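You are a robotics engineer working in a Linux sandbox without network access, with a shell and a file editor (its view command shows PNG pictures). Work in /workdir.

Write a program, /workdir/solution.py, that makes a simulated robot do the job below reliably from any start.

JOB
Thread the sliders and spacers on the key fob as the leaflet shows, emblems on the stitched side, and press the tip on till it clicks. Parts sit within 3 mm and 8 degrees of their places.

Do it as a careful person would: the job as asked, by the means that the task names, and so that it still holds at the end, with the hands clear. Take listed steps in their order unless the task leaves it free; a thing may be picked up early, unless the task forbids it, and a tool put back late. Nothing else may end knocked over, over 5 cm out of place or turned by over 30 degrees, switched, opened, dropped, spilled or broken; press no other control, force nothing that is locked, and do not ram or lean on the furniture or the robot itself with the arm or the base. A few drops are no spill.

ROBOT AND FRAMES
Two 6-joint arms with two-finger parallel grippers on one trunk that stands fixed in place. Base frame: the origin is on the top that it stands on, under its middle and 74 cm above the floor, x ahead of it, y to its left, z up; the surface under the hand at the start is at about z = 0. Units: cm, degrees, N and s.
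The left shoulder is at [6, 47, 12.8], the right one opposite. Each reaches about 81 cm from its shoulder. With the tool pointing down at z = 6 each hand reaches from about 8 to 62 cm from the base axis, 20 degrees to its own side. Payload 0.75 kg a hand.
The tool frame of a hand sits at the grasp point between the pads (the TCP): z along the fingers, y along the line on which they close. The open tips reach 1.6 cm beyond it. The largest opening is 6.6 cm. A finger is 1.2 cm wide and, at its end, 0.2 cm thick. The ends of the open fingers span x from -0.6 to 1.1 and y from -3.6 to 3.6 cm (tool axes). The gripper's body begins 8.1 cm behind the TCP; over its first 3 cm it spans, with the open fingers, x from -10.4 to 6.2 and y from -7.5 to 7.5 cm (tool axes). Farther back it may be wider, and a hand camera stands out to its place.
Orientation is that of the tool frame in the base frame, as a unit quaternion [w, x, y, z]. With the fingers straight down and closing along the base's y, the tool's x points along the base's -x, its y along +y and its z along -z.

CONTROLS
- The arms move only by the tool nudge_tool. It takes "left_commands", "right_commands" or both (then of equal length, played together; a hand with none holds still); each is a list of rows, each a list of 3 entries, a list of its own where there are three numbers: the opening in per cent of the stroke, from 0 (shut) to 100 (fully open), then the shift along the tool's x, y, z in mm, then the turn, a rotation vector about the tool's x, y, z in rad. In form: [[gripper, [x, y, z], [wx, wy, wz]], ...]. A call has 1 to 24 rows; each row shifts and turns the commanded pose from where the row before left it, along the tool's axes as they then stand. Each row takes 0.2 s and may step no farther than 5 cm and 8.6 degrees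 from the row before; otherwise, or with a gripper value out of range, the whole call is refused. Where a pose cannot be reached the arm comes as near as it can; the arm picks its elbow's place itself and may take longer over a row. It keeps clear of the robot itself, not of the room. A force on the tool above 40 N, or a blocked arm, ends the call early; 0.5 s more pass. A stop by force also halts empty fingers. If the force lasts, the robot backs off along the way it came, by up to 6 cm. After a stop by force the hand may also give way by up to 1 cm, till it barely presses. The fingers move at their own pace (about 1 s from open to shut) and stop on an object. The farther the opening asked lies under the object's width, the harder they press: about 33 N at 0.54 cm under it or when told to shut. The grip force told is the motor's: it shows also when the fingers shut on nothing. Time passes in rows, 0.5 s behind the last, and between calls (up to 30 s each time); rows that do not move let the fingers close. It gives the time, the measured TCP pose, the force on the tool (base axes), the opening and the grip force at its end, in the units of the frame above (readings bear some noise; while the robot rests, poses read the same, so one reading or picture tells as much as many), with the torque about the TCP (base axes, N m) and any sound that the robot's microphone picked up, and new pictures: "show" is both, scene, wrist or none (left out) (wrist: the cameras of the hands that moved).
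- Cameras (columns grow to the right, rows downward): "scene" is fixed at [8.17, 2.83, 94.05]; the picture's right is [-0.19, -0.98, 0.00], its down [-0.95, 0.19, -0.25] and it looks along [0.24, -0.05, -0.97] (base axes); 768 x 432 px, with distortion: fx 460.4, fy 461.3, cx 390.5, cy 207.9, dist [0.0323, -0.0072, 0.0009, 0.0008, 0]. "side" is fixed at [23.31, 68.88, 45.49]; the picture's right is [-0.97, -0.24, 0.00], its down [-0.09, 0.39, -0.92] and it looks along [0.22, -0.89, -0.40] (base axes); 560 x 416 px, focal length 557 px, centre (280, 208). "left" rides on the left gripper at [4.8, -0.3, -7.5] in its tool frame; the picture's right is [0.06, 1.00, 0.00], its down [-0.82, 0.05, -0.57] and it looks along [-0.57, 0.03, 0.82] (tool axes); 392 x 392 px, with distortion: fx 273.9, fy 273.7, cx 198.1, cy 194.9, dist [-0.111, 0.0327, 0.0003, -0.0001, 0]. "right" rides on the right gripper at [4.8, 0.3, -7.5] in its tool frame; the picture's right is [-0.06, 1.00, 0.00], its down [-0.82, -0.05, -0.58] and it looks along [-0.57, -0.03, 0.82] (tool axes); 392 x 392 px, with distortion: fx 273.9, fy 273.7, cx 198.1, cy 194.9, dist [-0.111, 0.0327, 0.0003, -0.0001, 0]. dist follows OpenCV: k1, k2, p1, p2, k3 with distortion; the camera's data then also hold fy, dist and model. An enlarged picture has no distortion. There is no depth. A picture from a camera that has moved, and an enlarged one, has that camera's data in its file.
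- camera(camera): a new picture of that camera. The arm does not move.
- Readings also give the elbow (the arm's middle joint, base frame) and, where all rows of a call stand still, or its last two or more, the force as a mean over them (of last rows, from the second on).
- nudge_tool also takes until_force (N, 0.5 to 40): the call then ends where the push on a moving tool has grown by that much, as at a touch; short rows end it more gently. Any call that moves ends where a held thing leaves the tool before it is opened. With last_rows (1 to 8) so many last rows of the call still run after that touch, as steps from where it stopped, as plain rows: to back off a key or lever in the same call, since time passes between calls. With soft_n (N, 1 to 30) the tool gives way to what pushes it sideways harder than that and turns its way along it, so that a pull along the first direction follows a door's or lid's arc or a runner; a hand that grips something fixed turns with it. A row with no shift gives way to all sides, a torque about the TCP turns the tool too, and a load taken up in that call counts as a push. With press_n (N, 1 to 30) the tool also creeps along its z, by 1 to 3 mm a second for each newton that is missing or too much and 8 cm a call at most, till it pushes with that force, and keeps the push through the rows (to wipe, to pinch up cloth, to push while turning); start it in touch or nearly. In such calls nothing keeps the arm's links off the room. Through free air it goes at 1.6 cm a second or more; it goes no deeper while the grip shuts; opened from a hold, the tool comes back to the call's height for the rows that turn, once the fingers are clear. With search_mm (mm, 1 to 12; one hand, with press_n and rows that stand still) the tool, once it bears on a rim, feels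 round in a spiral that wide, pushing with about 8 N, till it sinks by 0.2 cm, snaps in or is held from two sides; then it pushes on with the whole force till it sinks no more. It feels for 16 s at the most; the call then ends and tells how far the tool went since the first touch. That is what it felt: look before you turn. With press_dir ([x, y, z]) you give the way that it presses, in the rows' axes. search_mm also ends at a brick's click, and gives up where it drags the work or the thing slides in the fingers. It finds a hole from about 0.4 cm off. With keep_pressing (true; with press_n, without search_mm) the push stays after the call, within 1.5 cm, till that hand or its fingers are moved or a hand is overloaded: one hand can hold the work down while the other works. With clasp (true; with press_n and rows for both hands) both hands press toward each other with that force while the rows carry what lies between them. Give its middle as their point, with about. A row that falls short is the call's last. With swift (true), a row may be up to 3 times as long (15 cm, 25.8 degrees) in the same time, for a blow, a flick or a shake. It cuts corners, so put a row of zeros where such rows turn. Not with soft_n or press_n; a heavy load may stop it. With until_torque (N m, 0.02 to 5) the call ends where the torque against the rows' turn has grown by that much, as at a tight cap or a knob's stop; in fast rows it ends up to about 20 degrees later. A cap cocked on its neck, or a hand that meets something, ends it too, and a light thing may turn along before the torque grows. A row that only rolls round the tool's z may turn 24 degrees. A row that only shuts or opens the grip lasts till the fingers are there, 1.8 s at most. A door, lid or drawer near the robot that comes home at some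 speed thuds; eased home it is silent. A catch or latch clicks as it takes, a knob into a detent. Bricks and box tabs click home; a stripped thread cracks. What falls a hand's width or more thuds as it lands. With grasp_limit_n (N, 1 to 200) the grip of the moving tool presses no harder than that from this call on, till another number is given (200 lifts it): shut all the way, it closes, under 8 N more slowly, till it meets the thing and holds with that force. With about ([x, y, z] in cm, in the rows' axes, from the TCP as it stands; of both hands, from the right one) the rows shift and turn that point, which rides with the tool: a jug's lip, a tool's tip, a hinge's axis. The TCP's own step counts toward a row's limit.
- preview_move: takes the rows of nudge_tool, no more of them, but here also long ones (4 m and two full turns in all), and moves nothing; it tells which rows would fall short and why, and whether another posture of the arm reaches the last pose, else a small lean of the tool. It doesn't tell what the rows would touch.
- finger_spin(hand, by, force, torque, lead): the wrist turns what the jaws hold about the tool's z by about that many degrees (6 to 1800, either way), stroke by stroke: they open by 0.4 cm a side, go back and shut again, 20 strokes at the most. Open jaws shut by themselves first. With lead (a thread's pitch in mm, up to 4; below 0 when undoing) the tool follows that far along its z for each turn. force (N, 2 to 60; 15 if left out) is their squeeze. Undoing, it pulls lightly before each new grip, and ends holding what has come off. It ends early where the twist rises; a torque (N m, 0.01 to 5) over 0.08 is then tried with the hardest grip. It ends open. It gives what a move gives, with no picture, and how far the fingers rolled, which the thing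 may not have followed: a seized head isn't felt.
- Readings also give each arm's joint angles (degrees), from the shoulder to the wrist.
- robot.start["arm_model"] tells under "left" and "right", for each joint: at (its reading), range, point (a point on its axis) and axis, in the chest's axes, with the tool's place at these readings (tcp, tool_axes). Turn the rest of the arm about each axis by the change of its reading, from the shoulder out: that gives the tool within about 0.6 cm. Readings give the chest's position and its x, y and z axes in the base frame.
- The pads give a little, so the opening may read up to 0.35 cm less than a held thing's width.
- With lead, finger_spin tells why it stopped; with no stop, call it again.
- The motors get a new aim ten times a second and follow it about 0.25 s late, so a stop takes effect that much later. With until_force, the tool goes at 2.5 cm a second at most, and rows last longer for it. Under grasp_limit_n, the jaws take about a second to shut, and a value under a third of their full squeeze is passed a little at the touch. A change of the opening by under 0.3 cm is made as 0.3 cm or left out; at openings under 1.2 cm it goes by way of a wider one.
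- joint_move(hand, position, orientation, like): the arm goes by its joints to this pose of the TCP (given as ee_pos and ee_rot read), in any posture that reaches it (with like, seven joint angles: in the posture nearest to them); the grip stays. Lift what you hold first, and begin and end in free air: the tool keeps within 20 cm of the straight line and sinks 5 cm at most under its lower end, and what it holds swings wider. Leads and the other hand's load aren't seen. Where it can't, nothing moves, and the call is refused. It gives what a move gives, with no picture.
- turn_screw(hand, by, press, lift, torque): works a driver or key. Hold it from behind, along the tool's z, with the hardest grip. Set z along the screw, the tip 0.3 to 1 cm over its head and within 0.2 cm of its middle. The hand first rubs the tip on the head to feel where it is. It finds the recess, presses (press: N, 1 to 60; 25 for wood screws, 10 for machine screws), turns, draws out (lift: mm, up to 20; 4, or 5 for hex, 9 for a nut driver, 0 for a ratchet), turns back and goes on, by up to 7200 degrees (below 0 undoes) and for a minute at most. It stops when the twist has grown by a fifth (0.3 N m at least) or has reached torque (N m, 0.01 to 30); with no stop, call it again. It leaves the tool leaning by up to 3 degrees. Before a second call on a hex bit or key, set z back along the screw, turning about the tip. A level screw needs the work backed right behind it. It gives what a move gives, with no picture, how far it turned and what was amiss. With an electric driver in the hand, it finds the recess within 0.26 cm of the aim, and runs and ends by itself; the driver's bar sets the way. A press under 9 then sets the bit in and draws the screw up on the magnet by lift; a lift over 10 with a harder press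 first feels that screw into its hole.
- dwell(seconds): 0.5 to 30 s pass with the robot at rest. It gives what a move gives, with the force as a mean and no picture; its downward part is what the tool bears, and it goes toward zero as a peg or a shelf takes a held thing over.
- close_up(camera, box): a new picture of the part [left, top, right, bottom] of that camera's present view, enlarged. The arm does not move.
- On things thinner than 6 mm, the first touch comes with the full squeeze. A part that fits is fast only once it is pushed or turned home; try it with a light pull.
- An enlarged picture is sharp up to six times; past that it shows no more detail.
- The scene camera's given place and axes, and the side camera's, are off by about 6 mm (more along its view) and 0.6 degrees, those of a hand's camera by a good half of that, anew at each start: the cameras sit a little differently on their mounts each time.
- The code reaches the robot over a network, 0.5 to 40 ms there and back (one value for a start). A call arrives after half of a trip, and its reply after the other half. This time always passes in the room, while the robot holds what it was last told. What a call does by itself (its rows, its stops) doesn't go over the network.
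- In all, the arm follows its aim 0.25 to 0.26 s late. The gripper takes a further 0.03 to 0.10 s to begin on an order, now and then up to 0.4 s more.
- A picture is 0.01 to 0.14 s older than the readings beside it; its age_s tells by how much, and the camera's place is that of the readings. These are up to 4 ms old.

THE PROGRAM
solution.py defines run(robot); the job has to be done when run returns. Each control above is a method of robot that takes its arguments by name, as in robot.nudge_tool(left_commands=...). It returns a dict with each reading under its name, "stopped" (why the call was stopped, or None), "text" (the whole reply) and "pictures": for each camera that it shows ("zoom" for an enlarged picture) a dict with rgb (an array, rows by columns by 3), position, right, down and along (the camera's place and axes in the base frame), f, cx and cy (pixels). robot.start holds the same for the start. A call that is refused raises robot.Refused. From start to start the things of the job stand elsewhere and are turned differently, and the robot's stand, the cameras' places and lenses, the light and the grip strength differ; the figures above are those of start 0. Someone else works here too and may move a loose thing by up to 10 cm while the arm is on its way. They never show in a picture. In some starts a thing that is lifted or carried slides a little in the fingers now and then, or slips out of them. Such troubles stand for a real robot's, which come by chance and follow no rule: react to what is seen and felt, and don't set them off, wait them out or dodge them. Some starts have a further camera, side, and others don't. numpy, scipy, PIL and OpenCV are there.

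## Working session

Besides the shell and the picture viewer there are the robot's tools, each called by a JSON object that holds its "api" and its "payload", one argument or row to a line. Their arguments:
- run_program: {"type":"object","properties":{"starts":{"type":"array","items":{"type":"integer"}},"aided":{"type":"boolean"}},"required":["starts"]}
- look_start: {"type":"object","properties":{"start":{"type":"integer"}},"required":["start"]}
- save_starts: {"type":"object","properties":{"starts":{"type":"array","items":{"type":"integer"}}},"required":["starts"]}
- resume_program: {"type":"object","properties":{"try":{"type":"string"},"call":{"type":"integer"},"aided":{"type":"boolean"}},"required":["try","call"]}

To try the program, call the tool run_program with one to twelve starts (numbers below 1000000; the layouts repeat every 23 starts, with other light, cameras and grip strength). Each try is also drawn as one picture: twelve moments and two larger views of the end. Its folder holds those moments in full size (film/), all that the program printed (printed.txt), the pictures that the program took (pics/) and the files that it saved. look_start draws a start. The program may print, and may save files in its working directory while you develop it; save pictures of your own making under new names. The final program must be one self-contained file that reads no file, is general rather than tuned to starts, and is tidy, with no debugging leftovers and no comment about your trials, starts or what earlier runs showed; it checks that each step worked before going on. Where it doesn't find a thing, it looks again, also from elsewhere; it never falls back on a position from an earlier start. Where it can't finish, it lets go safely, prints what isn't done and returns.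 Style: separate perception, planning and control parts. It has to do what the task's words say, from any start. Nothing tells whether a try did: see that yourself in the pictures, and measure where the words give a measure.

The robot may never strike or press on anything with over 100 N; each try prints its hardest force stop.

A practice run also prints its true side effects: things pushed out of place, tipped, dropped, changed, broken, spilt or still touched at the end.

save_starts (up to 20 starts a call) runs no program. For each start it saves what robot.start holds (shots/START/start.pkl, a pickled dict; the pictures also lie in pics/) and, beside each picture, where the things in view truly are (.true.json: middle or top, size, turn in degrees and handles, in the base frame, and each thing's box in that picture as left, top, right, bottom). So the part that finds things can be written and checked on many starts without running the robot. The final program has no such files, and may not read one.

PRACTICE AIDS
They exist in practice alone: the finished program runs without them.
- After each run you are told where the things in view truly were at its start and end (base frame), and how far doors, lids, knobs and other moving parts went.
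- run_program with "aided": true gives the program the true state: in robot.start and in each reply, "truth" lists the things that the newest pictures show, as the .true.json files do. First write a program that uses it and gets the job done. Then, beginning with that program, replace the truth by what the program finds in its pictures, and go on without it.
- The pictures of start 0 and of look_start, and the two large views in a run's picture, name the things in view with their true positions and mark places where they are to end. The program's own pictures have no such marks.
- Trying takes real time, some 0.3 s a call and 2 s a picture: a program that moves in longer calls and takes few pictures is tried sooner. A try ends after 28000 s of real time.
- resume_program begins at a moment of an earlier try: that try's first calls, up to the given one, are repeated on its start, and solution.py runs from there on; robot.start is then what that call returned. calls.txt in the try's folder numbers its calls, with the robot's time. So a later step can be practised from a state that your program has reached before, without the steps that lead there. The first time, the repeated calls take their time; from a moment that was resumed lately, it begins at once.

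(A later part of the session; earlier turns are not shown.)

```bash
cd /workdir; cat src/20_view.py src/21_survey.py
```

```text
# ======================================================================== perception

class View:
    """A picture without distortion, and the camera that took it."""

    def __init__(self, rgb, pose, focal, centre):
        self.rgb, self.pose, self.focal, self.centre = rgb, pose, focal, np.asarray(centre, float)

    @classmethod
    def of(cls, picture):
        axes = np.array([picture["right"], picture["down"], picture["along"]]).T
        pose = frame(Rotation.from_matrix(axes).as_matrix(), picture["position"])
        return cls(picture["rgb"], pose, picture["f"], (picture["cx"] - 0.5, picture["cy"] - 0.5))

    @property
    def eye(self):
        return self.pose[:3, 3]

    @property
    def size(self):
        return np.array(self.rgb.shape[1::-1])

    @cached_property
    def tone(self):
        return cv2.GaussianBlur(np.sqrt(self.rgb.astype(np.float32) / 255), (0, 0), 0.7)

    @cached_property
    def grain(self):
        """The usual change of tone over two pixels where there is no edge."""
        change = np.linalg.norm(self.tone[::4, 2::4] - self.tone[::4, :-2:4], axis=2)
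        return max(float(np.median(change[change > 0])), 0.003)

    def depth(self, points):
        return (points - self.eye) @ self.pose[:3, 2]

    def scale(self, point):
        """Pixels to the cm at this point."""
        return self.focal / self.depth(point)

    def project(self, points):
        local = (points - self.eye) @ self.pose[:3, :3]
        return local[..., :2] / np.maximum(local[..., 2:], 1e-3) * self.focal + self.centre

    def rays(self, pixels):
        flat = (np.asarray(pixels, float) - self.centre) / self.focal
        return flat @ self.pose[:3, :2].T + self.pose[:3, 2]

    def at_height(self, pixels, height):
        rays = self.rays(pixels)
        return self.eye + rays * (height - self.eye[2]) / rays[..., 2:]

    def shows(self, pixels, margin=0):
        return np.all((pixels >= margin) & (pixels <= self.size - 1 - margin), axis=-1)

    def around(self, point, radius, scale):
        """The surroundings of a point as a view of their own, with so many pixels to the cm."""
        zoom = scale / self.scale(point)
        half = int(radius * scale)
        corner = self.project(point) - half / zoom
        source = max(int(2 * half / zoom), 1)
        patch = cv2.warpAffine(self.rgb, np.c_[np.eye(2), -corner], (source, source),
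                               borderMode=cv2.BORDER_REPLICATE)
        zoom = 2 * half / source
        rgb = cv2.resize(patch, (2 * half, 2 * half), interpolation=cv2.INTER_AREA)
        return View(rgb, self.pose, self.focal * zoom, (self.centre - corner + 0.5) * zoom - 0.5)

    def sample(self, image, pixels):
        pixels = np.asarray(pixels, np.float32)
        return cv2.remap(image, pixels, None, cv2.INTER_LINEAR, borderMode=cv2.BORDER_REPLICATE)


@dataclass
class Outline:
    """The points of a model's edges that a view shows."""
    pixels: np.ndarray
    normals: np.ndarray
    weights: np.ndarray
    lengths: np.ndarray
    slopes: np.ndarray


def outline(view, edges, pose, covers=(), margin=2):
    """Projects the edges. The slopes tell how a twist of the pose moves each across itself."""
    turn = pose[:3, :3]
    points = transform(pose, edges.points)
    faces = edges.faces @ turn.T
    sight = unit(points - view.eye)
    facing = -np.einsum("nkc,nc->nk", faces, sight)
    rim = facing.min(axis=1) < 0
    across = np.cross(edges.tangents @ turn.T, sight)
    spread = np.linalg.norm(across, axis=1)
    outward = unit(faces.sum(axis=1))
    across = unit(across) * np.where((across * outward).sum(axis=1) < 0, -1, 1)[:, None]
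    points = points + edges.bevels[:, None] * np.where(rim[:, None], across, outward)
    pixels = view.project(points)
    shown = (facing.max(axis=1) > 0.12) & view.shows(pixels, margin)
    for cover in (*covers, *(solid.at(pose) for solid in edges.inside)):
        shown[shown] = ~cover.hides(points[shown], view.eye)
    points, across = points[shown], across[shown]
    normals = across @ view.pose[:3, :2]
    gain = view.scale(points) / np.linalg.norm(normals, axis=1)
    blur = np.where(rim, 0, edges.bevels * view.scale(pose[:3, 3]))
    breadth = np.where(rim, 1, np.clip(facing.min(axis=1) / 0.5, 0.4, 1))
    breadth *= np.where(np.ptp(facing, axis=1) < 1e-6, breadth, 1)
    weights = edges.weights * spread * breadth / (1 + (blur / 2.2) ** 2)
    slopes = np.c_[across, np.cross(points - pose[:3, 3], across)] * gain[:, None]
    return Outline(pixels[shown], unit(normals), weights[shown], weights[shown] * edges.step, slopes)


def edge_profiles(view, line, steps):
    """How fast the tone changes across the outline, at these distances from it."""
    wider = np.r_[steps[0] - 1, steps[0] - 0.5, steps, steps[-1] + 0.5, steps[-1] + 1]
    spots = line.pixels[:, None] + wider[None, :, None] * line.normals[:, None]
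    sideways = 1.5 * line.normals[:, None, ::-1] * (1, -1)
    tones = sum(view.sample(view.tone, spots + k * sideways) for k in (-1, 0, 1)) / 3
    return np.linalg.norm(tones[:, 4:] - tones[:, :-4], axis=2)


def find_edges(view, line, reach):
    """For each point of an outline, how far off the best edge lies and how sure it is."""
    steps = np.arange(-np.ceil(reach) - 0.5, np.ceil(reach) + 0.6, 0.5)
    change = edge_profiles(view, line, steps)
    inner = change[:, 1:-1]
    peaks = (inner >= change[:, :-2]) & (inner >= change[:, 2:])
    merit = peaks * inner / (inner + 0.08) * np.exp(-(steps[1:-1] / reach) ** 2)
    best = merit.argmax(axis=1) + 1
    before, peak, after = (change[np.arange(len(best)), best + k] for k in (-1, 0, 1))
    offsets = steps[best] + 0.25 * (before - after) / np.minimum(before - 2 * peak + after, -1e-6)
    sureness = peak ** 2 / (peak ** 2 + (2 * view.grain + 0.008) ** 2) * (merit.max(axis=1) > 0)
    return offsets, sureness


@dataclass
class Fit:
    """A fitted pose, the length of the model's edges in view, the share of them that is matched,
    and the inverse covariance that they give to a twist of the pose."""
    pose: np.ndarray
    length: float = 0.0
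    share: float = 0.0
    information: np.ndarray = 0.0

    @property
    def support(self):
        return self.length * (self.share - 0.4)

    @property
    def noise(self):
        return np.linalg.inv(self.information + np.diag(np.repeat([1.0, 0.3], 3) ** -2))


def fit(view, edges, pose, doubt, reach, covers=(), prior=None):
    """Draws a model onto the edges of the picture that lie within so many cm of it.

    The doubt holds the standard deviations or the covariance of the prior pose, as a twist.
    """
    prior = pose if prior is None else prior
    stiffness = np.linalg.inv(doubt if np.ndim(doubt) == 2 else covariance(doubt))
    widest = max(reach * view.scale(pose[:3, 3]), 2.0)
    for reach in np.r_[np.geomspace(widest, 1.5, 6), 1.5]:
        line = outline(view, edges, pose, covers)
        if len(line.pixels) < 8:
            return Fit(pose)
        offsets, sureness = find_edges(view, line, reach)
        pull = stiffness @ twist_between(pose, prior)
        twist = np.zeros(6)
        for width in (1.0, 0.5, 0.3):
            errors = (offsets - line.slopes @ twist) / (width * reach)
            weighted = line.slopes.T * line.weights * sureness / (1 + errors ** 2) / (0.5 * reach) ** 2
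            twist = np.linalg.solve(weighted @ line.slopes + stiffness, weighted @ offsets + pull)
        pose = nudged(pose, twist)
    return judge(view, edges, pose, covers)


def best_fit(view, edges, poses, doubt, reach, covers=(), prior=None):
    """The best of the fits that begin at these poses."""
    fits = [fit(view, edges, pose, doubt, reach, covers, prior) for pose in poses]
    return max(fits, key=lambda found: found.support)


def jogged(pose, *ways):
    """The pose shifted by all combinations of minus one, zero or one times these vectors."""
    return [pose @ shift(*np.dot(signs, ways))
            for signs in itertools.product((0, -1, 1), repeat=len(ways))]


def judge(view, edges, pose, covers=()):
    """How well a model at this pose agrees with the picture."""
    line = outline(view, edges, pose, covers)
    if len(line.pixels) < 8:
        return Fit(pose)
    slack = 1.3 + 0.02 * view.scale(pose[:3, 3])
    offsets, sureness = find_edges(view, line, 1.5 * slack)
    matched = sureness * np.exp(-(offsets / slack) ** 4)
    information = (line.slopes.T * line.lengths * matched) @ line.slopes / (0.7 * slack) ** 2
    return Fit(pose, line.lengths.sum(), np.average(matched, weights=line.lengths), information)


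def sharp_edges(view):
    """Thin lines, from 0 to 1, where the tone changes abruptly, and the angle across them."""
    slopes = np.array([cv2.Sobel(view.tone, -1, *order) / 4 for order in ((1, 0), (0, 1))])
    xx, yy, xy = ((slopes[i] * slopes[j]).sum(axis=2) for i, j in ((0, 0), (1, 1), (0, 1)))
    strength = np.sqrt(xx + yy)
    angle = np.arctan2(2 * xy, xx - yy) / 2
    across = np.dstack([np.cos(angle), np.sin(angle)])
    grid = np.dstack(np.meshgrid(*map(np.arange, view.size)))
    beside = [view.sample(strength, grid + k * across) for k in (-3, -1, 1, 3)]
    rise = np.maximum(strength - np.minimum(beside[0], beside[3]), 0)
    return (strength >= np.maximum(beside[1], beside[2])) * rise ** 2 / (rise ** 2 + 0.04 ** 2), angle


class Matcher:
    """Slides outlines over the surroundings of a point to find where they lie on edges."""
    DIRECTIONS = 12

    def __init__(self, view, point, size, reach, scale=18):
        self.view = view.around(point, size + reach + 4 / scale, scale)
        self.reach = int(reach * scale)
        edges, angles = sharp_edges(self.view)
        maps = [2.7 * cv2.GaussianBlur(edges * np.cos(angles - np.float32(angle)) ** 12, (0, 0), 1.1)
                for angle in np.arange(self.DIRECTIONS) * np.pi / self.DIRECTIONS]
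        self.windows = sliding_window_view(np.array(maps), (2 * self.reach + 1,) * 2, axis=(1, 2))

    def slide(self, edges, pose, covers=()):
        """The support of the best place for the model at its height, and its pose there."""
        line = outline(self.view, edges, pose, covers, margin=self.reach + 1)
        directions = np.arctan2(line.normals[:, 1], line.normals[:, 0]) / np.pi * self.DIRECTIONS
        columns, rows = np.round(line.pixels).astype(int).T - self.reach
        windows = self.windows[np.round(directions).astype(int) % self.DIRECTIONS, rows, columns]
        support = np.tensordot(np.float32(line.lengths), windows, 1) - 0.15 * line.lengths.sum()
        best = np.unravel_index(support.argmax(), support.shape)
        pixel = self.view.project(pose[:3, 3]) + np.array(best[::-1]) - self.reach
        return support[best], frame(pose[:3, :3], self.view.at_height(pixel, pose[2, 3]))


FLAT_DOUBT = [1, 1, 0.03, 0.01, 0.01, 0.3]


def work_area(board):
    return transform(board, raised(rectangle(44, 70) + (2, 0), 0))


def upright(place, yaw):
    return frame(rotation(Z * yaw), place)


def find_large(view, shape, guess, size, reach):
    """Finds a large upright thing that stands within so many cm of a guess."""
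    pose = guess
    for scale, reach, turns in ((1, reach, np.arange(-30, 31, 3)), (3, 4, np.arange(-3, 4))):
        matcher = Matcher(view, pose[:3, 3], size, reach, scale)
        tries = [matcher.slide(shape.coarse, pose @ spin(Z, turn * DEG)) for turn in turns]
        pose = max(tries, key=lambda found: found[0])[1]
    return best_fit(view, shape.fine, jogged(pose, 0.6 * X, 0.6 * Y), [2, 2, 1.5, 0.01, 0.01, 0.1], 0.8)


def refit_board(view, board):
    return best_fit(view, BOARD.fine, jogged(board, 0.3 * X, 0.3 * Y, 1.0 * Z),
                    [1, 1, 1, 0.007, 0.007, 0.05], 0.25)


def levelled(view, board):
    """The view and the board moved together so that the board lies flat on the table."""
    flat = upright((*board[:2, 3], BOARD_TOP / 2), heading(board[:3, 0]))
    return View(view.rgb, flat @ inverse(board) @ view.pose, view.focal, view.centre), flat


def tile_boxes(view, area, zoom):
    """Boxes of the view that together cover an area, each to be enlarged by the zoom."""
    mask = np.zeros(view.rgb.shape[:2], np.uint8)
    cv2.fillConvexPoly(mask, np.int32(view.project(area)), 1)
    size = np.int32(view.size / zoom)
    boxes = []
    while mask.any():
        top = min(np.flatnonzero(mask.any(axis=1))[0] - 2, view.size[1] - size[1]).clip(0)
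        used = np.flatnonzero(mask[top:top + size[1]].any(axis=0))
        for left in range(used[0] - 2, used[-1] + 1, size[0] - 4):
            left = np.clip(left, 0, view.size[0] - size[0])
            boxes.append([int(side) for side in (left, top, left + size[0], top + size[1])])
        mask[:top + size[1] - 2 * (top + size[1] < view.size[1])] = 0
    return boxes


def stitched(overview, tiles):
    """One sharp view from the enlarged parts of an overview."""
    zoom = tiles[0].focal / overview.focal
    corners = np.vstack([overview.project(tile.eye + tile.rays([(0, 0), tile.size]))
                         for tile in tiles])
    low, high = corners.min(axis=0), corners.max(axis=0)
    rgb = np.zeros((*np.int32((high - low) * zoom)[::-1], 3), np.uint8)
    whole = View(rgb, overview.pose, tiles[0].focal, (overview.centre - low) * zoom)
    for piece in (overview, *tiles):
        ratio = whole.focal / piece.focal
        warp = np.c_[np.eye(2) * ratio, whole.centre - ratio * piece.centre]
        cv2.warpAffine(piece.rgb, warp, rgb.shape[1::-1], rgb, cv2.INTER_CUBIC, cv2.BORDER_TRANSPARENT)
    return whole
```

```bash
cd /workdir; cat src/22_parts.py src/30_kinematics.py
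```

```text
LEAST_MERIT = 1.5


def silhouette(view, points, margin=0.0):
    """A mask of what a body with these corners covers in the view, grown by so many cm."""
    mask = np.zeros(view.rgb.shape[:2], np.uint8)
    hull = cv2.convexHull(np.int32(np.clip(view.project(points), -1e4, 1e4)))
    cv2.fillConvexPoly(mask, hull, 1)
    width = int(2 * abs(margin) * view.scale(points.mean(axis=0)))
    if width:
        cv2.polylines(mask, [hull], True, int(margin > 0), width)
    return mask > 0


def board_colour(view, bench):
    """The colour in which this camera shows the grey of the board."""
    grid = np.array(list(itertools.product(np.linspace(-0.45, 0.45, 30), repeat=2)))
    pixels = view.project(transform(bench.board, raised(grid * BOARD_SIZE[:2], BOARD_TOP / 2)))
    pixels = np.int32(pixels[view.shows(pixels)])
    colours = view.rgb[pixels[:, 1], pixels[:, 0]] + 1.0
    if len(colours) < 20:
        return np.ones(3)
    colours = colours[colours.sum(axis=1) >= np.median(colours.sum(axis=1))]
    return np.median(colours / colours.mean(axis=1, keepdims=True), axis=0)


def body_colour(view, solid, covers, grey):
    """Hue and saturation of the most colourful part of a body, which glare has spared."""
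    centre = solid.corners.mean(axis=0)
    near = view.around(centre, 2.0, 28)
    rows, columns = np.nonzero(silhouette(near, solid.corners, -0.06))
    spots = near.eye + near.rays(np.c_[columns, rows]) * (near.depth(centre) - 0.5)
    shown = np.ones(len(spots), bool)
    for cover in covers:
        shown &= ~cover.hides(spots, near.eye)
    if shown.sum() < 10:
        return 0.0, 0.0
    colours = near.rgb[rows[shown], columns[shown]].astype(np.float32)
    burnt = np.clip((colours.min(axis=1, keepdims=True) - 215) / 25, 0, 1)
    colours = colours / (grey + burnt * (1 - grey))
    vividness = np.ptp(colours, axis=1) / (colours.max(axis=1) + 60)
    colour = colours[vividness >= np.quantile(vividness, 0.9)].mean(axis=0)
    hue, saturation, _ = cv2.cvtColor(np.float32([[colour / 255]]), cv2.COLOR_RGB2HSV)[0, 0]
    return float(hue), float(saturation)


def colour_misfit(kind, colour):
    """From 0, for the colour of this kind, to 1."""
    hue, saturation = colour
    if kind.hue is None:
        return np.clip((saturation - 0.13) / 0.3, 0, 1)
    off = abs((hue - kind.hue + 180) % 360 - 180)
    return np.clip(max((off - 14 - 2 / (saturation + 0.05)) / 20, (0.3 - saturation) / 0.45), 0, 1)


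def standing_turns(shape):
    """For each face that a shape may stand on, the turns that look different."""
    half, full = np.arange(0, 180, 10) * DEG, np.arange(0, 360, 10) * DEG
    rests = [(np.eye(3), full if shape is TIP else half),
             (rotation(X * 90 * DEG), full if shape is TIP else half),
             (rotation(Y * 90 * DEG), half)]
    if shape is TIP:
        rests.append((rotation(Y * -90 * DEG), half))
    return [[rotation(Z * yaw) @ rest for yaw in yaws] for rest, yaws in rests]


def leaning_turns(shape, rim):
    """For each axis that may lie along the board's edge, the turns of a shape that leans on it."""
    quarters = range(0, 360 if shape is TIP else 180, 90)
    return [[rim[:3, :3] @ rotation(Y * (quarter + tilt) * DEG) @ rotation(Z * yaw * DEG)
             for tilt in range(15, 90, 12)]
            for quarter in quarters for yaw in (0, 90)]


def resting_poses(view, bench, shape, pixel, slack):
    """Groups of the poses in which a shape that is seen about this pixel may be at rest."""
    spot = view.at_height(pixel, 0.7)
    beyond = bench.beyond_board(spot)
    groups = []
    if bench.beyond_board(view.at_height(pixel, BOARD_TOP + 0.6)) < slack + 0.7:
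        groups += [(turns, BOARD_TOP) for turns in standing_turns(shape)]
    if beyond > -slack:
        groups += [(turns, 0.0) for turns in standing_turns(shape)]
    if -slack < beyond < slack + 1.5:
        groups += [(turns, 0.0) for turns in leaning_turns(shape, bench.nearest_rim(spot))]
    return [[frame(turn, view.at_height(pixel, floor - (shape.corners @ turn[2]).min()))
             for turn in turns] for turns, floor in groups]


def leans(pose):
    return np.abs(pose[2, :3]).max() < np.cos(11 * DEG)


def lies_low(shape, pose):
    """Whether a part stands on the table, not on the board."""
    return transform(pose, shape.corners)[:, 2].min() < BOARD_TOP / 2


def unrest(bench, shape, pose):
    """By how many cm a pose is at odds with what should hold the part up."""
    if not lies_low(shape, pose):
        return max(bench.beyond_board(pose[:3, 3]), 0) + 0.6 * leans(pose)
    clearance = bench.board_solid.distance(transform(pose, shape.coarse.points)).min()
    return abs(clearance) + 0.25 if leans(pose) else max(-clearance, 0)


def with_board(covers, bench, shape, pose):
    return [*covers, bench.board_solid] if lies_low(shape, pose) else covers


class Patch:
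    """The surroundings of a spot in a view, with the edges there that are still unexplained."""
    SCALE = 28

    def __init__(self, view, bench, spot, radius, covers):
        self.view = view.around(spot, radius, self.SCALE)
        self.edges, _ = sharp_edges(self.view)
        self.edges[self.trace(BOARD.coarse, bench.board, (), 0.08)] *= 0.5
        for cover in covers:
            self.edges[silhouette(self.view, cover.corners, 0.06)] = 0

    def trace(self, edges, pose, covers, width):
        """A mask of what lies within so many cm of a model's visible edges."""
        line = outline(self.view, edges, pose, covers, margin=-50)
        along = line.normals[:, ::-1] * (1, -1) * edges.step * self.SCALE / 2
        strokes = np.int32(np.stack([line.pixels - along, line.pixels + along], axis=1) * 16)
        mask = np.zeros(self.edges.shape, np.uint8)
        cv2.polylines(mask, list(strokes), False, 1, round(2 * width * self.SCALE) - 1, shift=4)
        return mask > 0

    def merit(self, shape, pose, covers):
        """The length of the edges that a model explains, less a share of those that it lacks."""
        explained = self.edges[self.trace(shape.fine, pose, covers, 0.08)].sum() / self.SCALE
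        found = judge(self.view, shape.fine, pose, covers)
        return explained - 1.0 * found.length * (1 - found.share)


def emblem_share(view, kind, pose, covers):
    """How much of the emblem's outline is matched, or None if its face is not in sight."""
    found = judge(view, kind.emblem.fine, pose, covers)
    facing = unit(view.eye - pose[:3, 3]) @ pose[:3, 2]
    whole = kind.emblem.fine.weights.sum() * kind.emblem.fine.step
    return found.share if facing > 0.25 and found.length > 0.3 * whole else None


def emblem_evidence(view, kind, pose, covers):
    """Positive where the view speaks for the emblem being toward z, negative for the other side.

    On white, glare may wash the emblem out, so less of it has to show.
    """
    if kind.figure is not None:
        for sign, side in ((1, pose), (-1, pose @ spin(X, np.pi))):
            share = emblem_share(view, kind, side, covers)
            if share is not None:
                return sign * (share - (0.25 if kind.hue is None else 0.4))
    return 0.0


@dataclass
class Sighting:
    """A reading of something seen as a part of some kind."""
    part: Part
    merit: float
    share: float


def rate(patch, bench, kind, found, covers, colour, slack):
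    """Rates a fitted pose as one of this kind, with the emblem on the side that suits best."""
    covers = with_board(covers, bench, kind.shape, found.pose)
    part = Part(kind, found.pose)
    if kind.figure is not None:
        for pose in (found.pose, found.pose @ spin(X, np.pi)):
            if (emblem_share(patch.view, kind, pose, covers) or 0) > 0.7:
                part = Part(kind, pose, evidence=0.3)
    merit = patch.merit(kind.model if part.evidence else kind.shape, part.pose, covers)
    merit -= 1.0 * (abs(part.pose[2, 2]) < 0.9) * (1 + (not lies_low(kind.shape, part.pose)))
    merit -= 8 * max(unrest(bench, kind.shape, part.pose) - slack, 0)
    return Sighting(part, merit - 8 * colour_misfit(kind, colour), found.share)


def agrees(kind, pose, expected):
    distance, angle = gap(kind.alike(pose, expected), expected)
    return distance < 1.5 and angle < 20 * DEG


def silhouette_gap(view, solid, point):
    """About how many cm beside the line of sight to a point a body lies."""
    hull = cv2.convexHull(np.float32(view.project(solid.corners)))
    return -cv2.pointPolygonTest(hull, tuple(view.project(point)), True) / view.scale(point)


def sight(view, bench, spot, reach, kinds, covers, doubt, grey, expected=None):
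    """For each kind, the best reading of what is seen within so many cm of a spot."""
    covers = [cover for cover in covers if silhouette_gap(view, cover, spot) < reach + 2]
    matcher = Matcher(view, spot, 2.0, reach)
    patch = Patch(view, bench, spot, reach + 2.0, covers)
    slack = 0.15 + doubt[2]
    readings = {kind: [] for kind in kinds}
    for shape in dict.fromkeys(kind.shape for kind in kinds):
        groups = resting_poses(view, bench, shape, view.project(spot), reach)
        for poses in groups + ([] if expected is None else [[expected]]):
            hiding = with_board(covers, bench, shape, poses[0])
            tries = sorted((matcher.slide(shape.coarse, pose, hiding) for pose in poses),
                           key=lambda found: -found[0])
            for _, pose in tries[:2]:
                if unrest(bench, shape, pose) > slack + 0.4:
                    continue
                spread = np.maximum(doubt, [0, 0, 0.1, 0.1, 0.1, 0]) if leans(pose) else doubt
                found = fit(patch.view, shape.fine, pose, spread, 0.15, hiding)
                colour = body_colour(patch.view, shape.solid.at(found.pose), hiding, grey)
                for kind in readings:
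                    if kind.shape is shape and colour_misfit(kind, colour) < 1:
                        readings[kind].append(rate(patch, bench, kind, found, covers, colour, slack))

    def appeal(seen):
        usual = expected is not None and agrees(seen.part.kind, seen.part.pose, expected)
        return seen.merit + 1.5 * usual

    return {kind: max(found, key=appeal) for kind, found in readings.items() if found}


def cornerness(view, mask, scale):
    """High where, within the mask, edges run in more than one direction."""
    slopes = np.array([cv2.Sobel(view.tone, -1, *order) / 8 for order in ((1, 0), (0, 1))])
    strength = (slopes ** 2).sum(axis=(0, 3))
    weight = mask * strength / (strength + 0.03 ** 2) ** 2
    xx, yy, xy = (cv2.GaussianBlur(weight * (slopes[i] * slopes[j]).sum(axis=2), (0, 0), 0.8 * scale)
                  for i, j in ((0, 0), (1, 1), (0, 1)))
    return (xx + yy - np.sqrt((xx - yy) ** 2 + 4 * xy ** 2)) / 2


def find_parts(view, bench, area, kinds, covers, doubt, grey):
    """Finds parts of these kinds, each at most once, in an area and away from the covers."""
    scale = 10
    centre = area.mean(axis=0)
    small = view.around(centre, np.linalg.norm(area - centre, axis=1).max(), scale)
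    shown = view.at_height(rectangle(*view.size - 8) + view.size / 2, centre[2])
    mask = silhouette(small, area) & silhouette(small, shown)
    for cover in covers:
        mask &= ~silhouette(small, cover.corners, 0.4)
    covers, spots = list(covers), []
    for _ in range(len(kinds) + 10):
        corners = cornerness(small, mask, scale)
        peak = np.unravel_index(corners.argmax(), corners.shape)
        if corners[peak] < 0.02:
            break
        spot = small.at_height(peak[::-1], 1.5)
        readings = sight(view, bench, spot, 1.7, LEAFLET_ORDER, covers, doubt, grey)
        best = max(readings.values(), key=lambda seen: seen.merit, default=None)
        if best and best.merit > LEAST_MERIT:
            spots.append(readings)
            covers.append(best.part.solid)
            mask &= ~silhouette(small, covers[-1].corners, 0.4)
        else:
            mask &= ~silhouette(small, box_corners(0.9, spot))
    merits = [[readings[kind].merit if kind in readings else 0.0 for readings in spots]
              + [LEAST_MERIT] * len(kinds) for kind in kinds]
    return [spots[column][kinds[row]].part
            for row, column in zip(*linear_sum_assignment(merits, maximize=True))
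            if column < len(spots)]


def strap_guesses(view, bench):
    """Where the fob may lie, by the largest streaks of brown, as poses of the strap's middle."""
    small = view.around(bench.board[:3, 3], 42, 8)
    colours = np.float32(small.rgb / board_colour(view, bench) / 255)
    hue, saturation, _ = cv2.split(cv2.cvtColor(colours, cv2.COLOR_RGB2HSV))
    mask = (np.abs((hue - 12 + 180) % 360 - 180) < 45) & (saturation > 0.12)
    mask &= ~silhouette(small, LEAFLET.solid.at(bench.leaflet).corners, 1.0)
    mask &= silhouette(small, bench.board_solid.corners, 6.0)
    mask = cv2.morphologyEx(np.uint8(mask), cv2.MORPH_CLOSE, np.ones((3, 3), np.uint8))
    _, labels, stats, _ = cv2.connectedComponentsWithStats(mask)
    guesses = []
    for label in 1 + np.argsort(-stats[1:, cv2.CC_STAT_AREA])[:2]:
        spots = small.at_height(np.argwhere(labels == label)[:, ::-1], BOARD_TOP + HEIGHT / 2)
        centre = spots.mean(axis=0)
        yaw = heading(np.linalg.svd(spots - centre, full_matrices=False)[2][0])
        guesses += [upright(centre, yaw), upright(centre, yaw + np.pi)]
    return guesses


def find_fob(view, bench):
    """Finds the fob, with what has been threaded on it, lying on the board."""
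    shape = bench.load.fob
    middle = shift(STRAP_LENGTH / 2)
    searches = [(guess, 6, 4) for guess in strap_guesses(view, bench)]
    if bench.fob is not None:
        searches.append((upright((*(bench.fob @ middle)[:2, 3], BOARD_TOP + HEIGHT / 2),
                                 heading(bench.fob[:3, 0])), 45, 11))
    fits = [Fit(None)]
    for guess, turn, reach in searches:
        matcher = Matcher(view, guess[:3, 3], 13, reach, 8)
        tries = [matcher.slide(shape.coarse, guess @ spin(Z, angle * DEG) @ inverse(middle))
                 for angle in np.arange(-turn, turn + 1, 1.5)]
        pose = max(tries, key=lambda found: found[0])[1]
        fits.append(best_fit(view, shape.fine, jogged(pose, 0.3 * X, 0.25 * Y),
                             [1, 1, 0.03, 0.005, 0.005, 0.1], 0.2))
    return max(fits, key=lambda found: found.support)


# ======================================================================== kinematics

class Linkage:
    """The geometry of one arm.

    Its joints are the turn of the arm's plane, the upper arm's angle from the vertical, the
    elbow's bend, the forearm's roll, the wrist's bend and the hand's roll.
    """
    LOWEST = np.array([-120, -60, 28, -100, 14, -166]) * DEG
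    HIGHEST = np.array([120, 77, 150, 100, 120, 166]) * DEG

    def __init__(self, start, hand):
        model = start["arm_model"][hand]
        shoulder, elbow, wrist = np.array(model["point"])[[1, 3, 5]]
        self.hand = hand
        self.shoulder = shoulder + start["chest position"]
        self.upper, self.fore, self.tool = np.linalg.norm(
            [elbow - shoulder, wrist - elbow, model["tcp"] - wrist], axis=1)

    def joints(self, poses):
        """The joints for one tool pose or many. Out of reach, the elbow is straight."""
        turn = poses[..., :3, :3]
        wrist = poses[..., :3, 3] - self.tool * turn[..., 2] - self.shoulder
        span = np.linalg.norm(wrist, axis=-1)
        plane = np.arctan2(wrist[..., 1], wrist[..., 0])
        slope = np.arccos(wrist[..., 2] / span)
        at_shoulder, at_wrist = (
            np.arccos(np.clip((near ** 2 + span ** 2 - far ** 2) / (2 * near * span), -1, 1))
            for near, far in ((self.upper, self.fore), (self.fore, self.upper)))
        forearm = Rotation.from_euler("ZY", np.stack([plane, slope + at_wrist], axis=-1)).as_matrix()
        rest = np.swapaxes(forearm, -1, -2) @ turn
        return np.stack([plane, slope - at_shoulder, at_shoulder + at_wrist,
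                         np.arctan2(rest[..., 1, 2], rest[..., 0, 2]),
                         np.arccos(np.clip(rest[..., 2, 2], -1, 1)),
                         np.arctan2(rest[..., 2, 1], -rest[..., 2, 0])], axis=-1)

    def pose(self, joints):
        plane, upper, elbow, roll, bend, twirl = joints
        return (frame(place=self.shoulder) @ spin(Z, plane) @ spin(Y, upper) @ shift(z=self.upper)
                @ spin(Y, elbow) @ shift(z=self.fore) @ spin(Z, roll) @ spin(Y, bend)
                @ spin(Z, twirl) @ shift(z=self.tool))

    def forearm(self, poses):
        """Points on the forearm's axis, from the wrist to the elbow, for one tool pose or many."""
        plane, upper = np.moveaxis(self.joints(poses)[..., :2], -1, 0)
        elbow = self.shoulder + self.upper * np.stack(
            [np.sin(upper) * np.cos(plane), np.sin(upper) * np.sin(plane), np.cos(upper)], axis=-1)
        return np.linspace(poses[..., :3, 3] - self.tool * poses[..., :3, 2], elbow, 7, axis=-2)

    def jacobian(self, joints):
        pose, step = self.pose(joints), 1e-4
        return np.array([twist_between(pose, self.pose(joints + step * axis)) / step
                         for axis in np.eye(6)]).T

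    def ease(self, poses):
        """How far the joints stay within their comfortable ranges; negative beyond them."""
        joints = self.joints(poses)
        return np.minimum(joints - self.LOWEST, self.HIGHEST - joints).min(axis=-1)


class Calibration:
    """A Kalman filter for the twist by which a hand truly lies off its readings.

    The twist is the sum of a fixed one, that of offsets in the joints, and a local one that
    fades as the arm moves on.
    """
    FIXED = np.repeat([1.2, 2.5 * DEG], 3)
    OFFSETS = np.array([0.4, 0.4, 0.5, 1.2, 1.2, 1.5]) * DEG
    LOCAL = np.repeat([0.18, 0.7 * DEG], 3)

    def __init__(self, linkage, reading):
        self.linkage, self.reading = linkage, reading
        self.state = np.zeros(18)
        self.spread = np.diag(np.r_[self.FIXED, self.OFFSETS, self.LOCAL] ** 2)

    def slopes(self, reading):
        return np.c_[np.eye(6), self.linkage.jacobian(self.linkage.joints(reading)), np.eye(6)]

    def fading(self, reading):
        way = np.linalg.norm(self.linkage.joints(reading) - self.linkage.joints(self.reading))
        return np.r_[np.ones(12), np.full(6, np.exp(-way / (70 * DEG)))]

    def error(self, reading):
        return self.slopes(reading) @ (self.fading(reading) * self.state)

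    def true_pose(self, reading):
        return nudged(reading, self.error(reading))

    def reading_for(self, pose):
        return nudged(pose, -self.error(nudged(pose, -self.error(pose))))

    def move_on(self, reading):
        fading = self.fading(reading)
        self.state, self.spread = fading * self.state, self.spread * np.outer(fading, fading)
        self.spread[12:, 12:] += np.diag((1 - fading[12:] ** 2) * self.LOCAL ** 2 + self.LOCAL ** 2 / 100)
        self.reading = reading

    def bearing(self, point):
        return lever(self.true_pose(self.reading)[:3, 3], point) @ self.slopes(self.reading)

    def doubt(self, point):
        """By what twist a thing at this point may seem to be off, seen from the hand."""
        bearing = self.bearing(point)
        return np.sqrt(np.diag(bearing @ self.spread @ bearing.T))

    def learn(self, found, believed, spread):
        """Takes in the fit of a thing whose believed pose has this covariance, and amends that."""
        bearing = self.bearing(believed[:3, 3])
        weight = np.linalg.inv(bearing @ self.spread @ bearing.T + spread + found.noise)
        surprise = twist_between(found.pose, believed)
        gain = self.spread @ bearing.T @ weight
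        self.state = self.state + gain @ surprise
        self.spread = self.spread - gain @ bearing @ self.spread
        return nudged(believed, -spread @ weight @ surprise)
```

```bash
cd /workdir; cat src/40_planning.py
```

```text
# ======================================================================== planning
#
# A hand leans about the line on which it closes. With a positive lean its camera is low. The
# station is where both arms have the most room to work on the strap's end.

LEANS = np.array([-34, -20, 0, 12, 25, 35, 45]) * DEG
THREADING_LEANS = np.array([22, 28, 36]) * DEG
HOLDING_LEANS = np.array([35, 42]) * DEG
HOVER = 3.5
LIFT = 1.8
TRAVEL_HEIGHT = 6.8
LIFTED_FOB = Solid.around(np.vstack([FOB.corners, FOB.corners + LIFT * Z]))
STATION = np.array([31.0, -3.0])
PARKED = {LEFT: frame(DOWN, (26, 48, 22)), RIGHT: frame(DOWN, (26, -48, 22))}


def placed(poses, points):
    """Points of the tool frame at each of many poses."""
    return points @ np.swapaxes(poses[:, :3, :3], 1, 2) + poses[:, None, :3, 3]


def shortfall(value, wanted):
    return np.maximum(1 - value / wanted, 0)


def arm_solids(linkage, pose, opening):
    wrist, *_, elbow = linkage.forearm(pose)
    reach = np.linalg.norm(elbow - wrist) / 2
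    forearm = box_corners((FOREARM_RADIUS, FOREARM_RADIUS, reach), reach * Z)
    return [*finger_solids(pose, opening), *(solid.at(pose) for solid in BODY_SOLIDS),
            Solid.around(forearm).at(frame(swing(Z, unit(elbow - wrist)), wrist))]


def arm_room(linkage, poses, tall):
    """How far the body of the hand and the forearm stay from tall things, at each pose."""
    body, forearm = placed(poses, BODY_POINTS), linkage.forearm(poses)
    return np.min([np.minimum(solid.distance(body).min(axis=1),
                              solid.distance(forearm).min(axis=1) - FOREARM_RADIUS)
                   for solid in tall], axis=0)


def hand_costs(linkage, poses, openings, floor, low, tall, squeeze=0.0):
    """How awkward each pose of a hand is; infinite out of reach or in a collision.

    The fingers may pass close by the low things. The whole hand keeps well clear of the tall.
    """
    ease = linkage.ease(poses)
    costs = np.full(len(poses), np.inf)
    chosen = np.flatnonzero(ease > 0)
    if not len(chosen):
        return costs
    openings = np.broadcast_to(openings, len(poses))[chosen]
    fingers = placed(poses[chosen], FINGER_POINTS + openings[:, None, None] * FINGER_TRAVEL)
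    body = placed(poses[chosen], BODY_POINTS)
    finger_room, body_room = np.full(len(chosen), 9.0), body[..., 2].min(axis=1) - floor
    for solid in low:
        near = np.flatnonzero(solid.distance(poses[chosen, :3, 3]) < 14)
        finger_room[near] = np.minimum(finger_room[near], solid.distance(fingers[near]).min(axis=1))
        body_room[near] = np.minimum(body_room[near], solid.distance(body[near]).min(axis=1))
    body_room = np.minimum(body_room, arm_room(linkage, poses[chosen], tall) - 0.8)
    for solid in tall:
        finger_room = np.minimum(finger_room, solid.distance(fingers).min(axis=1) - 0.4)
    cost = (4 * shortfall(finger_room, 0.45) + 3 * shortfall(body_room, 2.2)
            + 2 * shortfall(ease[chosen], 15 * DEG) ** 2)
    costs[chosen] = np.where((finger_room > 0.05 - squeeze) & (body_room > 0.7), cost, np.inf)
    return costs


@dataclass
class Grasp:
    hand: str
    pose: np.ndarray
    width: float
    opening: float
    cost: float

    def relative_to(self, pose):
        return inverse(self.pose) @ pose


def lean_of(pose):
    return np.arctan2(-pose[2, 0], -pose[2, 2])


def pad_pose(closing, lean, pad):
    """The tool pose that closes along this line, leans so, and has its pad point there."""
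    down = unit(closing * closing[2] - Z)
    turn = np.c_[np.cross(closing, down), closing, down] @ rotation(-lean * Y)
    return frame(turn, pad - turn @ PAD)


def grasp_pose(shape, pose, closing, lean, along=0.0, aside=0.0):
    """Where the tool is when it grasps a resting shape a little below its middle."""
    corners = transform(pose, shape.corners)
    pad = corners.mean(axis=0) if shape is not TIP else transform(pose, 0.2 * X)
    pad = pad + along * unit(np.cross(Z, closing)) + aside * closing
    pad[2] = max(pad[2] - 0.15, corners[:, 2].min() + 0.18 + 0.5 * abs(np.sin(lean)))
    return pad_pose(closing, lean, pad)


def floor_under(shape, pose):
    return 0.0 if lies_low(shape, pose) else BOARD_TOP


def turns_to_go(kind, up):
    """How many quarter turns a part that has this side up is from lying flat, emblem up."""
    if kind.figure is None:
        return int(abs(up[2]) < 0.95)
    return 0 if up[2] > 0.95 else 2 if up[2] < -0.95 else 1


def threading_closings(kind, pose):
    """The lines along which the right hand may close, with the hole ahead and the camera behind."""
    if turns_to_go(kind, pose[2, :3]):
        return []
    across = unit(np.cross(Z, pose[:3, 0]))
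    return [across] if kind.shape is TIP else [across, -across]


@dataclass
class Move:
    """A part is grasped, and let go with the tool at the release pose, to come to rest."""
    part: Part
    grasp: Grasp
    release: np.ndarray
    rest: np.ndarray
    cost: float


class Planner:
    """Chooses grasps, places and paths from what is known of the bench."""

    def __init__(self, linkages, bench):
        self.linkages, self.bench = linkages, bench

    def obstacles(self, floor, but=(), fob=True):
        """The low things that a hand above this floor has to mind."""
        bench = self.bench
        low = [part.solid for part in bench.loose if part not in but]
        low += [FOB.solid.at(bench.fob)] if fob else []
        return low + ([bench.board_solid] if floor < BOARD_TOP else [])

    def tall(self, *more):
        known = self.bench.leaflet is not None
        return [LEAFLET.solid.at(self.bench.leaflet), *more] if known else list(more)

    def grasps(self, hand, shape, pose, closings, leans, low, tall, squeeze=0.0):
        """For each line of closing and each lean, the best grasp, if there is one."""
        found = []
        for closing in closings:
            corners = transform(pose, shape.corners)
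            width = np.ptp(corners @ closing)
            spare = max(np.ptp(corners @ unit(np.cross(Z, closing))) / 2 - 0.55, 0.15)
            ways = list(itertools.product(
                (0, -spare, spare), ((0.7, 0), (0.45, 0), (0.5, -0.3), (0.5, 0.3), (0.25, 0))))
            poses = np.array([grasp_pose(shape, pose, closing, lean, along, aside)
                              for lean in leans for along, (_, aside) in ways])
            openings = np.tile([width + 2 * play for _, (play, _) in ways], len(leans))
            costs = hand_costs(self.linkages[hand], poses, openings, floor_under(shape, pose),
                               low, tall, squeeze)
            costs += np.tile([0.8 * (along != 0) + 2 * (0.7 - play) + 1.5 * abs(aside)
                              for along, (play, aside) in ways], len(leans))
            costs[self.linkages[hand].ease(shift(z=TRAVEL_HEIGHT) @ poses) < -4 * DEG] = np.inf
            best = costs.reshape(len(leans), -1).argmin(axis=1) + len(ways) * np.arange(len(leans))
            found += [Grasp(hand, poses[i], width, openings[i], costs[i])
                      for i in best if np.isfinite(costs[i])]
        return sorted(found, key=lambda grasp: grasp.cost)

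    def fob_grasp(self, fob, low):
        """How the left hand holds the fob's head, leaning away from the strap."""
        found = self.grasps(LEFT, HEAD, fob, [-unit(np.cross(Z, fob[:3, 0]))], HOLDING_LEANS,
                            low, self.tall())
        return min(found, key=lambda grasp: grasp.cost - 3 * lean_of(grasp.pose), default=None)

    def station_cost(self, fob, low):
        """How awkward it is to hold the fob up from this pose and to thread parts on it."""
        grasp = self.fob_grasp(fob, low)
        if grasp is None:
            return np.inf
        closing = unit(np.cross(Z, fob[:3, 0]))
        poses = np.array([grasp_pose(SLIDER, fob @ shift(x, 0, LIFT), closing, lean)
                          for lean in THREADING_LEANS[[0, -1]] for x in (-3.5, 2.0)])
        holding = arm_solids(self.linkages[LEFT], shift(z=LIFT) @ grasp.pose, HEAD_WIDTH)
        costs = hand_costs(self.linkages[RIGHT], poses, WIDTH, BOARD_TOP, [], self.tall(*holding))
        return grasp.cost + costs.max()

    def fob_place(self, shunned):
        """The best clear place for the fob on the board, away from those that are shunned."""
        bench, low = self.bench, self.obstacles(BOARD_TOP, fob=False)
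        places = []
        for x, y in itertools.product(np.arange(-10.5, 11, 1.5), np.arange(-26, 11, 2.0)):
            fob = bench.board @ upright((x, y, (BOARD_TOP + HEIGHT) / 2), 90 * DEG)
            body = FOB.solid.at(fob)
            if (all(body.distance(solid.corners).min() > 0.8 for solid in low)
                    and all(gap(fob, other)[0] > 3.5 for other in shunned)):
                far = np.linalg.norm(fob[:2, 3] - STATION)
                places.append((0.15 * far + 0.7 * len(self.in_the_lane(fob)), fob))
        places = sorted(places, key=lambda place: place[0])[:20]
        costs = [cost + 2 * self.station_cost(fob, low) for cost, fob in places]
        if not np.isfinite(costs).any():
            raise Trouble("there is no other place for the fob")
        return places[np.argmin(costs)][1]

    def holding_solids(self):
        """Where the right arm may not be at a grasp, lest it meets the left one there or above."""
        grasp = self.fob_grasp(self.bench.fob, [])
        solids = arm_solids(self.linkages[LEFT], grasp.pose, HEAD_WIDTH) if grasp else []
        return [Solid.around(np.vstack([solid.corners + rise * Z for rise in (LIFT, -4)])).grown(1.2)
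                for solid in solids]

    def lane(self, fob):
        """The room on the board that the fingers of both hands need about the fob."""
        return Solid.around(box_corners((11.4, 2.9, 3), (6.6, 0, 0))).at(fob)

    def in_the_lane(self, fob):
        lane = self.lane(fob)
        return [part for part in self.bench.loose if lane.distance(part.solid.corners).min() < 0]

    def threading_grasp(self, part, holding):
        """The best grasp from which the right hand can thread a part, if there is one."""
        floor = floor_under(part.kind.shape, part.pose)
        found = self.grasps(RIGHT, part.kind.shape, part.pose,
                            threading_closings(part.kind, part.pose), THREADING_LEANS,
                            [*self.obstacles(floor, [part], fob=False), LIFTED_FOB.at(self.bench.fob)],
                            self.tall(*holding))
        for grasp in found:
            grasp.cost += 2 * abs(lean_of(grasp.pose) - THREADING_LEANS[1])
            grasp.cost += 0.1 * abs(self.linkages[RIGHT].joints(grasp.pose)[5])
        return min((grasp for grasp in found if grasp.cost < 2.5),
                   key=lambda grasp: grasp.cost, default=None)

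    def any_grasps(self, part, low, squeeze=0.0):
        axes = [axis for axis in part.pose[:3, :3].T if abs(axis[2]) < 0.35]
        closings = axes + [-axis for axis in axes]
        return [grasp for hand in self.linkages
                for grasp in self.grasps(hand, part.kind.shape, part.pose, closings, LEANS,
                                         low, self.tall(), squeeze)]

    def free_spots(self, part):
        """Spots on the board with room to put a part down and take it again, and their costs."""
        bench = self.bench
        grid = itertools.product(np.arange(-11.25, 12, 2.5), np.arange(-27, 28, 2.0))
        spots = transform(bench.board, raised(np.array(list(grid)), BOARD_TOP / 2))
        room = np.full(len(spots), 9.0)
        for other in bench.loose:
            if other is not part:
                room = np.minimum(room, np.linalg.norm((spots - other.place)[:, :2], axis=1))
        costs = 8 * shortfall(room, 4.4) + 0.03 * np.linalg.norm(spots - bench.fob[:3, 3], axis=1)
        free = (room > 3.2) & (self.lane(bench.fob).distance(spots + Z) > 1.7)
        return spots[free], costs[free]

    def next_step_costs(self, kind, rests, holding):
        """How awkward it is to go on with a part from each of these poses."""
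        first = rests[0]
        poses = []
        if not turns_to_go(kind, first[2, :3]):
            hands, tall = [RIGHT], self.tall(*holding)
            poses = [grasp_pose(kind.shape, first, closing, THREADING_LEANS[1])
                     for closing in threading_closings(kind, first)]
        else:
            hands, tall = list(self.linkages), self.tall()
            level = first[:3, 2] if abs(first[2, 2]) < 0.5 else first[:3, 0]
            closing = unit(np.cross(level, Z))
            poses = [grasp_pose(kind.shape, first, closing, LEANS[-1])]
        costs = [hand_costs(self.linkages[hand], rests @ inverse(first) @ pose, WIDTH + 1.4,
                            BOARD_TOP, [], tall) for hand in hands for pose in poses]
        return np.minimum(np.min(costs, axis=0), 6.0)

    def landings(self, part, held):
        """The ways to put down a part so held: turns to go, lean at release and lean at rest."""
        half = np.ptp(part.kind.shape.corners, axis=0) / 2
        found = []
        for up in np.vstack([np.eye(3), -np.eye(3)]):
            in_tool = held[:3, :3] @ up
            if abs(in_tool[1]) > 0.3:
                continue
            exact = np.arctan2(-in_tool[0], -in_tool[2])
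            lean = np.clip(exact, LEANS[0], LEANS[-1])
            tipping = np.arctan2(np.abs(np.cross(held[1, :3], up)) @ half, np.abs(up) @ half)
            if abs(exact - lean) < 0.55 * tipping:
                found.append((turns_to_go(part.kind, up), lean, exact))
        return found

    def placement(self, part, grasp, held, holding):
        """The best place to put down a part that is held so, turned as far as helps."""
        landings = self.landings(part, held)
        spots, spot_costs = self.free_spots(part)
        if not landings or not len(spots):
            return None
        turns, lean, exact = min(landings, key=lambda way: (way[0], abs(way[1] - way[2])))
        linkage = self.linkages[grasp.hand]
        shape = part.kind.shape

        def on_board(lean):
            tool = frame(DOWN) @ spin(Y, -lean)
            lowest = min(transform(tool @ held, shape.corners)[:, 2].min(),
                         transform(tool, FINGER_POINTS)[:, 2].min())
            return shift(*-(tool @ held)[:2, 3], -lowest) @ tool

        yaws = np.arange(0, 360, 30) * DEG
        places = np.tile([spin(Z, yaw) for yaw in yaws], (len(spots), 1, 1))
        places[:, :3, 3] = np.repeat(spots, len(yaws), axis=0)
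        releases, rests = places @ on_board(lean), places @ on_board(exact) @ held
        costs = np.repeat(spot_costs, len(yaws)) + 2 * shortfall(linkage.ease(releases), 15 * DEG)
        costs += 0.15 * np.abs(linkage.joints(releases)[:, 5] - linkage.joints(grasp.pose)[5])
        costs[linkage.ease(releases) < 0] = np.inf
        far = np.linalg.norm(places[:, :2, 3] - self.linkages[RIGHT].shoulder[:2], axis=1) - 55
        chosen = np.argsort(costs + 0.5 * (turns == 0) * far.clip(0, 20))[:300]
        costs = costs[chosen] + self.next_step_costs(part.kind, rests[chosen], holding)
        costs += hand_costs(linkage, releases[chosen], grasp.width + 1.0, BOARD_TOP,
                            self.obstacles(BOARD_TOP, [part]), self.tall())
        best = costs.argmin()
        cost = costs[best] + grasp.cost + 9 * turns + 4 * abs(exact - lean) + 0.5 * abs(lean)
        if not np.isfinite(cost):
            return None
        return Move(part, grasp, releases[chosen[best]], rests[chosen[best]], cost)

    def move(self, part):
        """A move that brings a part, or a neighbour that is in its way, nearer to being threaded."""
        floor = floor_under(part.kind.shape, part.pose)
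        found = self.any_grasps(part, self.obstacles(floor, [part]))
        if not found:
            neighbours = [other for other in self.bench.loose if other is not part
                          and np.linalg.norm(other.place - part.place) < 4.5]
            for other in neighbours:
                low = self.obstacles(floor_under(other.kind.shape, other.pose), [other])
                if self.any_grasps(other, low):
                    return self.move(other)
            found = self.any_grasps(part, self.obstacles(floor, [part]), squeeze=0.4)

        def promise(grasp):
            ways = self.landings(part, grasp.relative_to(part.pose))
            return grasp.cost + min((9 * turns + 4 * abs(exact - lean) + 0.5 * abs(lean)
                                     for turns, lean, exact in ways), default=np.inf)

        holding, best = self.holding_solids(), None
        for grasp in sorted(found, key=promise)[:16]:
            if best and promise(grasp) > best.cost - 1.0:
                break
            move = self.placement(part, grasp, grasp.relative_to(part.pose), holding)
            if move and (best is None or move.cost < best.cost):
                best = move
        return best

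    def vantage(self, hand, point, distance, closings):
        """A pose from which the hand's camera looks steeply at a point that far beyond the fingers."""
        leans = np.repeat(LEANS[:5], len(closings))
        poses = np.array([pad_pose(closing, lean, point) @ shift(*-distance * SIGHT)
                          for closing, lean in zip(itertools.cycle(closings), leans)])
        costs = hand_costs(self.linkages[hand], poses, STROKE, BOARD_TOP + 3, [], self.tall())
        costs += np.abs(leans + 10 * DEG)
        return poses[costs.argmin()] if np.isfinite(costs.min()) else None

    def sweep(self, hand, start, end):
        """Poses on a straight line, turning as the joints would."""
        linkage = self.linkages[hand]
        first, last = linkage.joints(start), linkage.joints(end)
        count = int(max(gap(start, end)[0] / 3.5, np.abs(last - first).max() / (7.5 * DEG))) + 1
        poses = []
        for share in np.arange(1, count + 1) / count:
            turn = linkage.pose(first + share * (last - first))[:3, :3]
            pad = (1 - share) * transform(start, PAD) + share * transform(end, PAD)
            poses.append(frame(turn, pad - turn @ PAD))
        return poses[:-1] + [end]

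    def route(self, hand, start, end, opening, tall):
        """A path from above one pose to above another, round the tall things."""
        def aloft(pose, height):
            return shift(z=max(height - transform(pose, PAD)[2], 0)) @ pose

        linkage = self.linkages[hand]
        home = unit((linkage.shoulder - (start[:3, 3] + end[:3, 3]) / 2) * (1, 1, 0))
        best = np.inf, None
        for height, back in itertools.product((TRAVEL_HEIGHT, TRAVEL_HEIGHT + 6),
                                              (0 * X, 6 * home, -6 * X, 12 * home)):
            ends = [aloft(start, height), aloft(end, height)]
            stops = [ends[0], *(shift(*back) @ pose for pose in ends), ends[1]]
            across = [pose for pair in zip(stops, stops[1:]) if gap(*pair) > (1e-6, 1e-6)
                      for pose in self.sweep(hand, *pair)]
            poses = np.array([ends[0], *across])
            fingers = placed(poses, FINGER_POINTS + opening * FINGER_TRAVEL)
            room = np.min([arm_room(linkage, poses, tall),
                           *(solid.distance(fingers).min(axis=1) for solid in tall)], axis=0)
            cost = shortfall(room.min(), np.clip(min(room[0], room[-1]), 0.5, 3.0))
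            cost += 10 * max(min(linkage.ease(poses[[0, -1]]).min(), 0) - linkage.ease(poses).min(), 0)
            if cost < best[0] - 0.1:
                best = cost, list(poses)
            if cost < 0.15:
                break
        return best[1]
```

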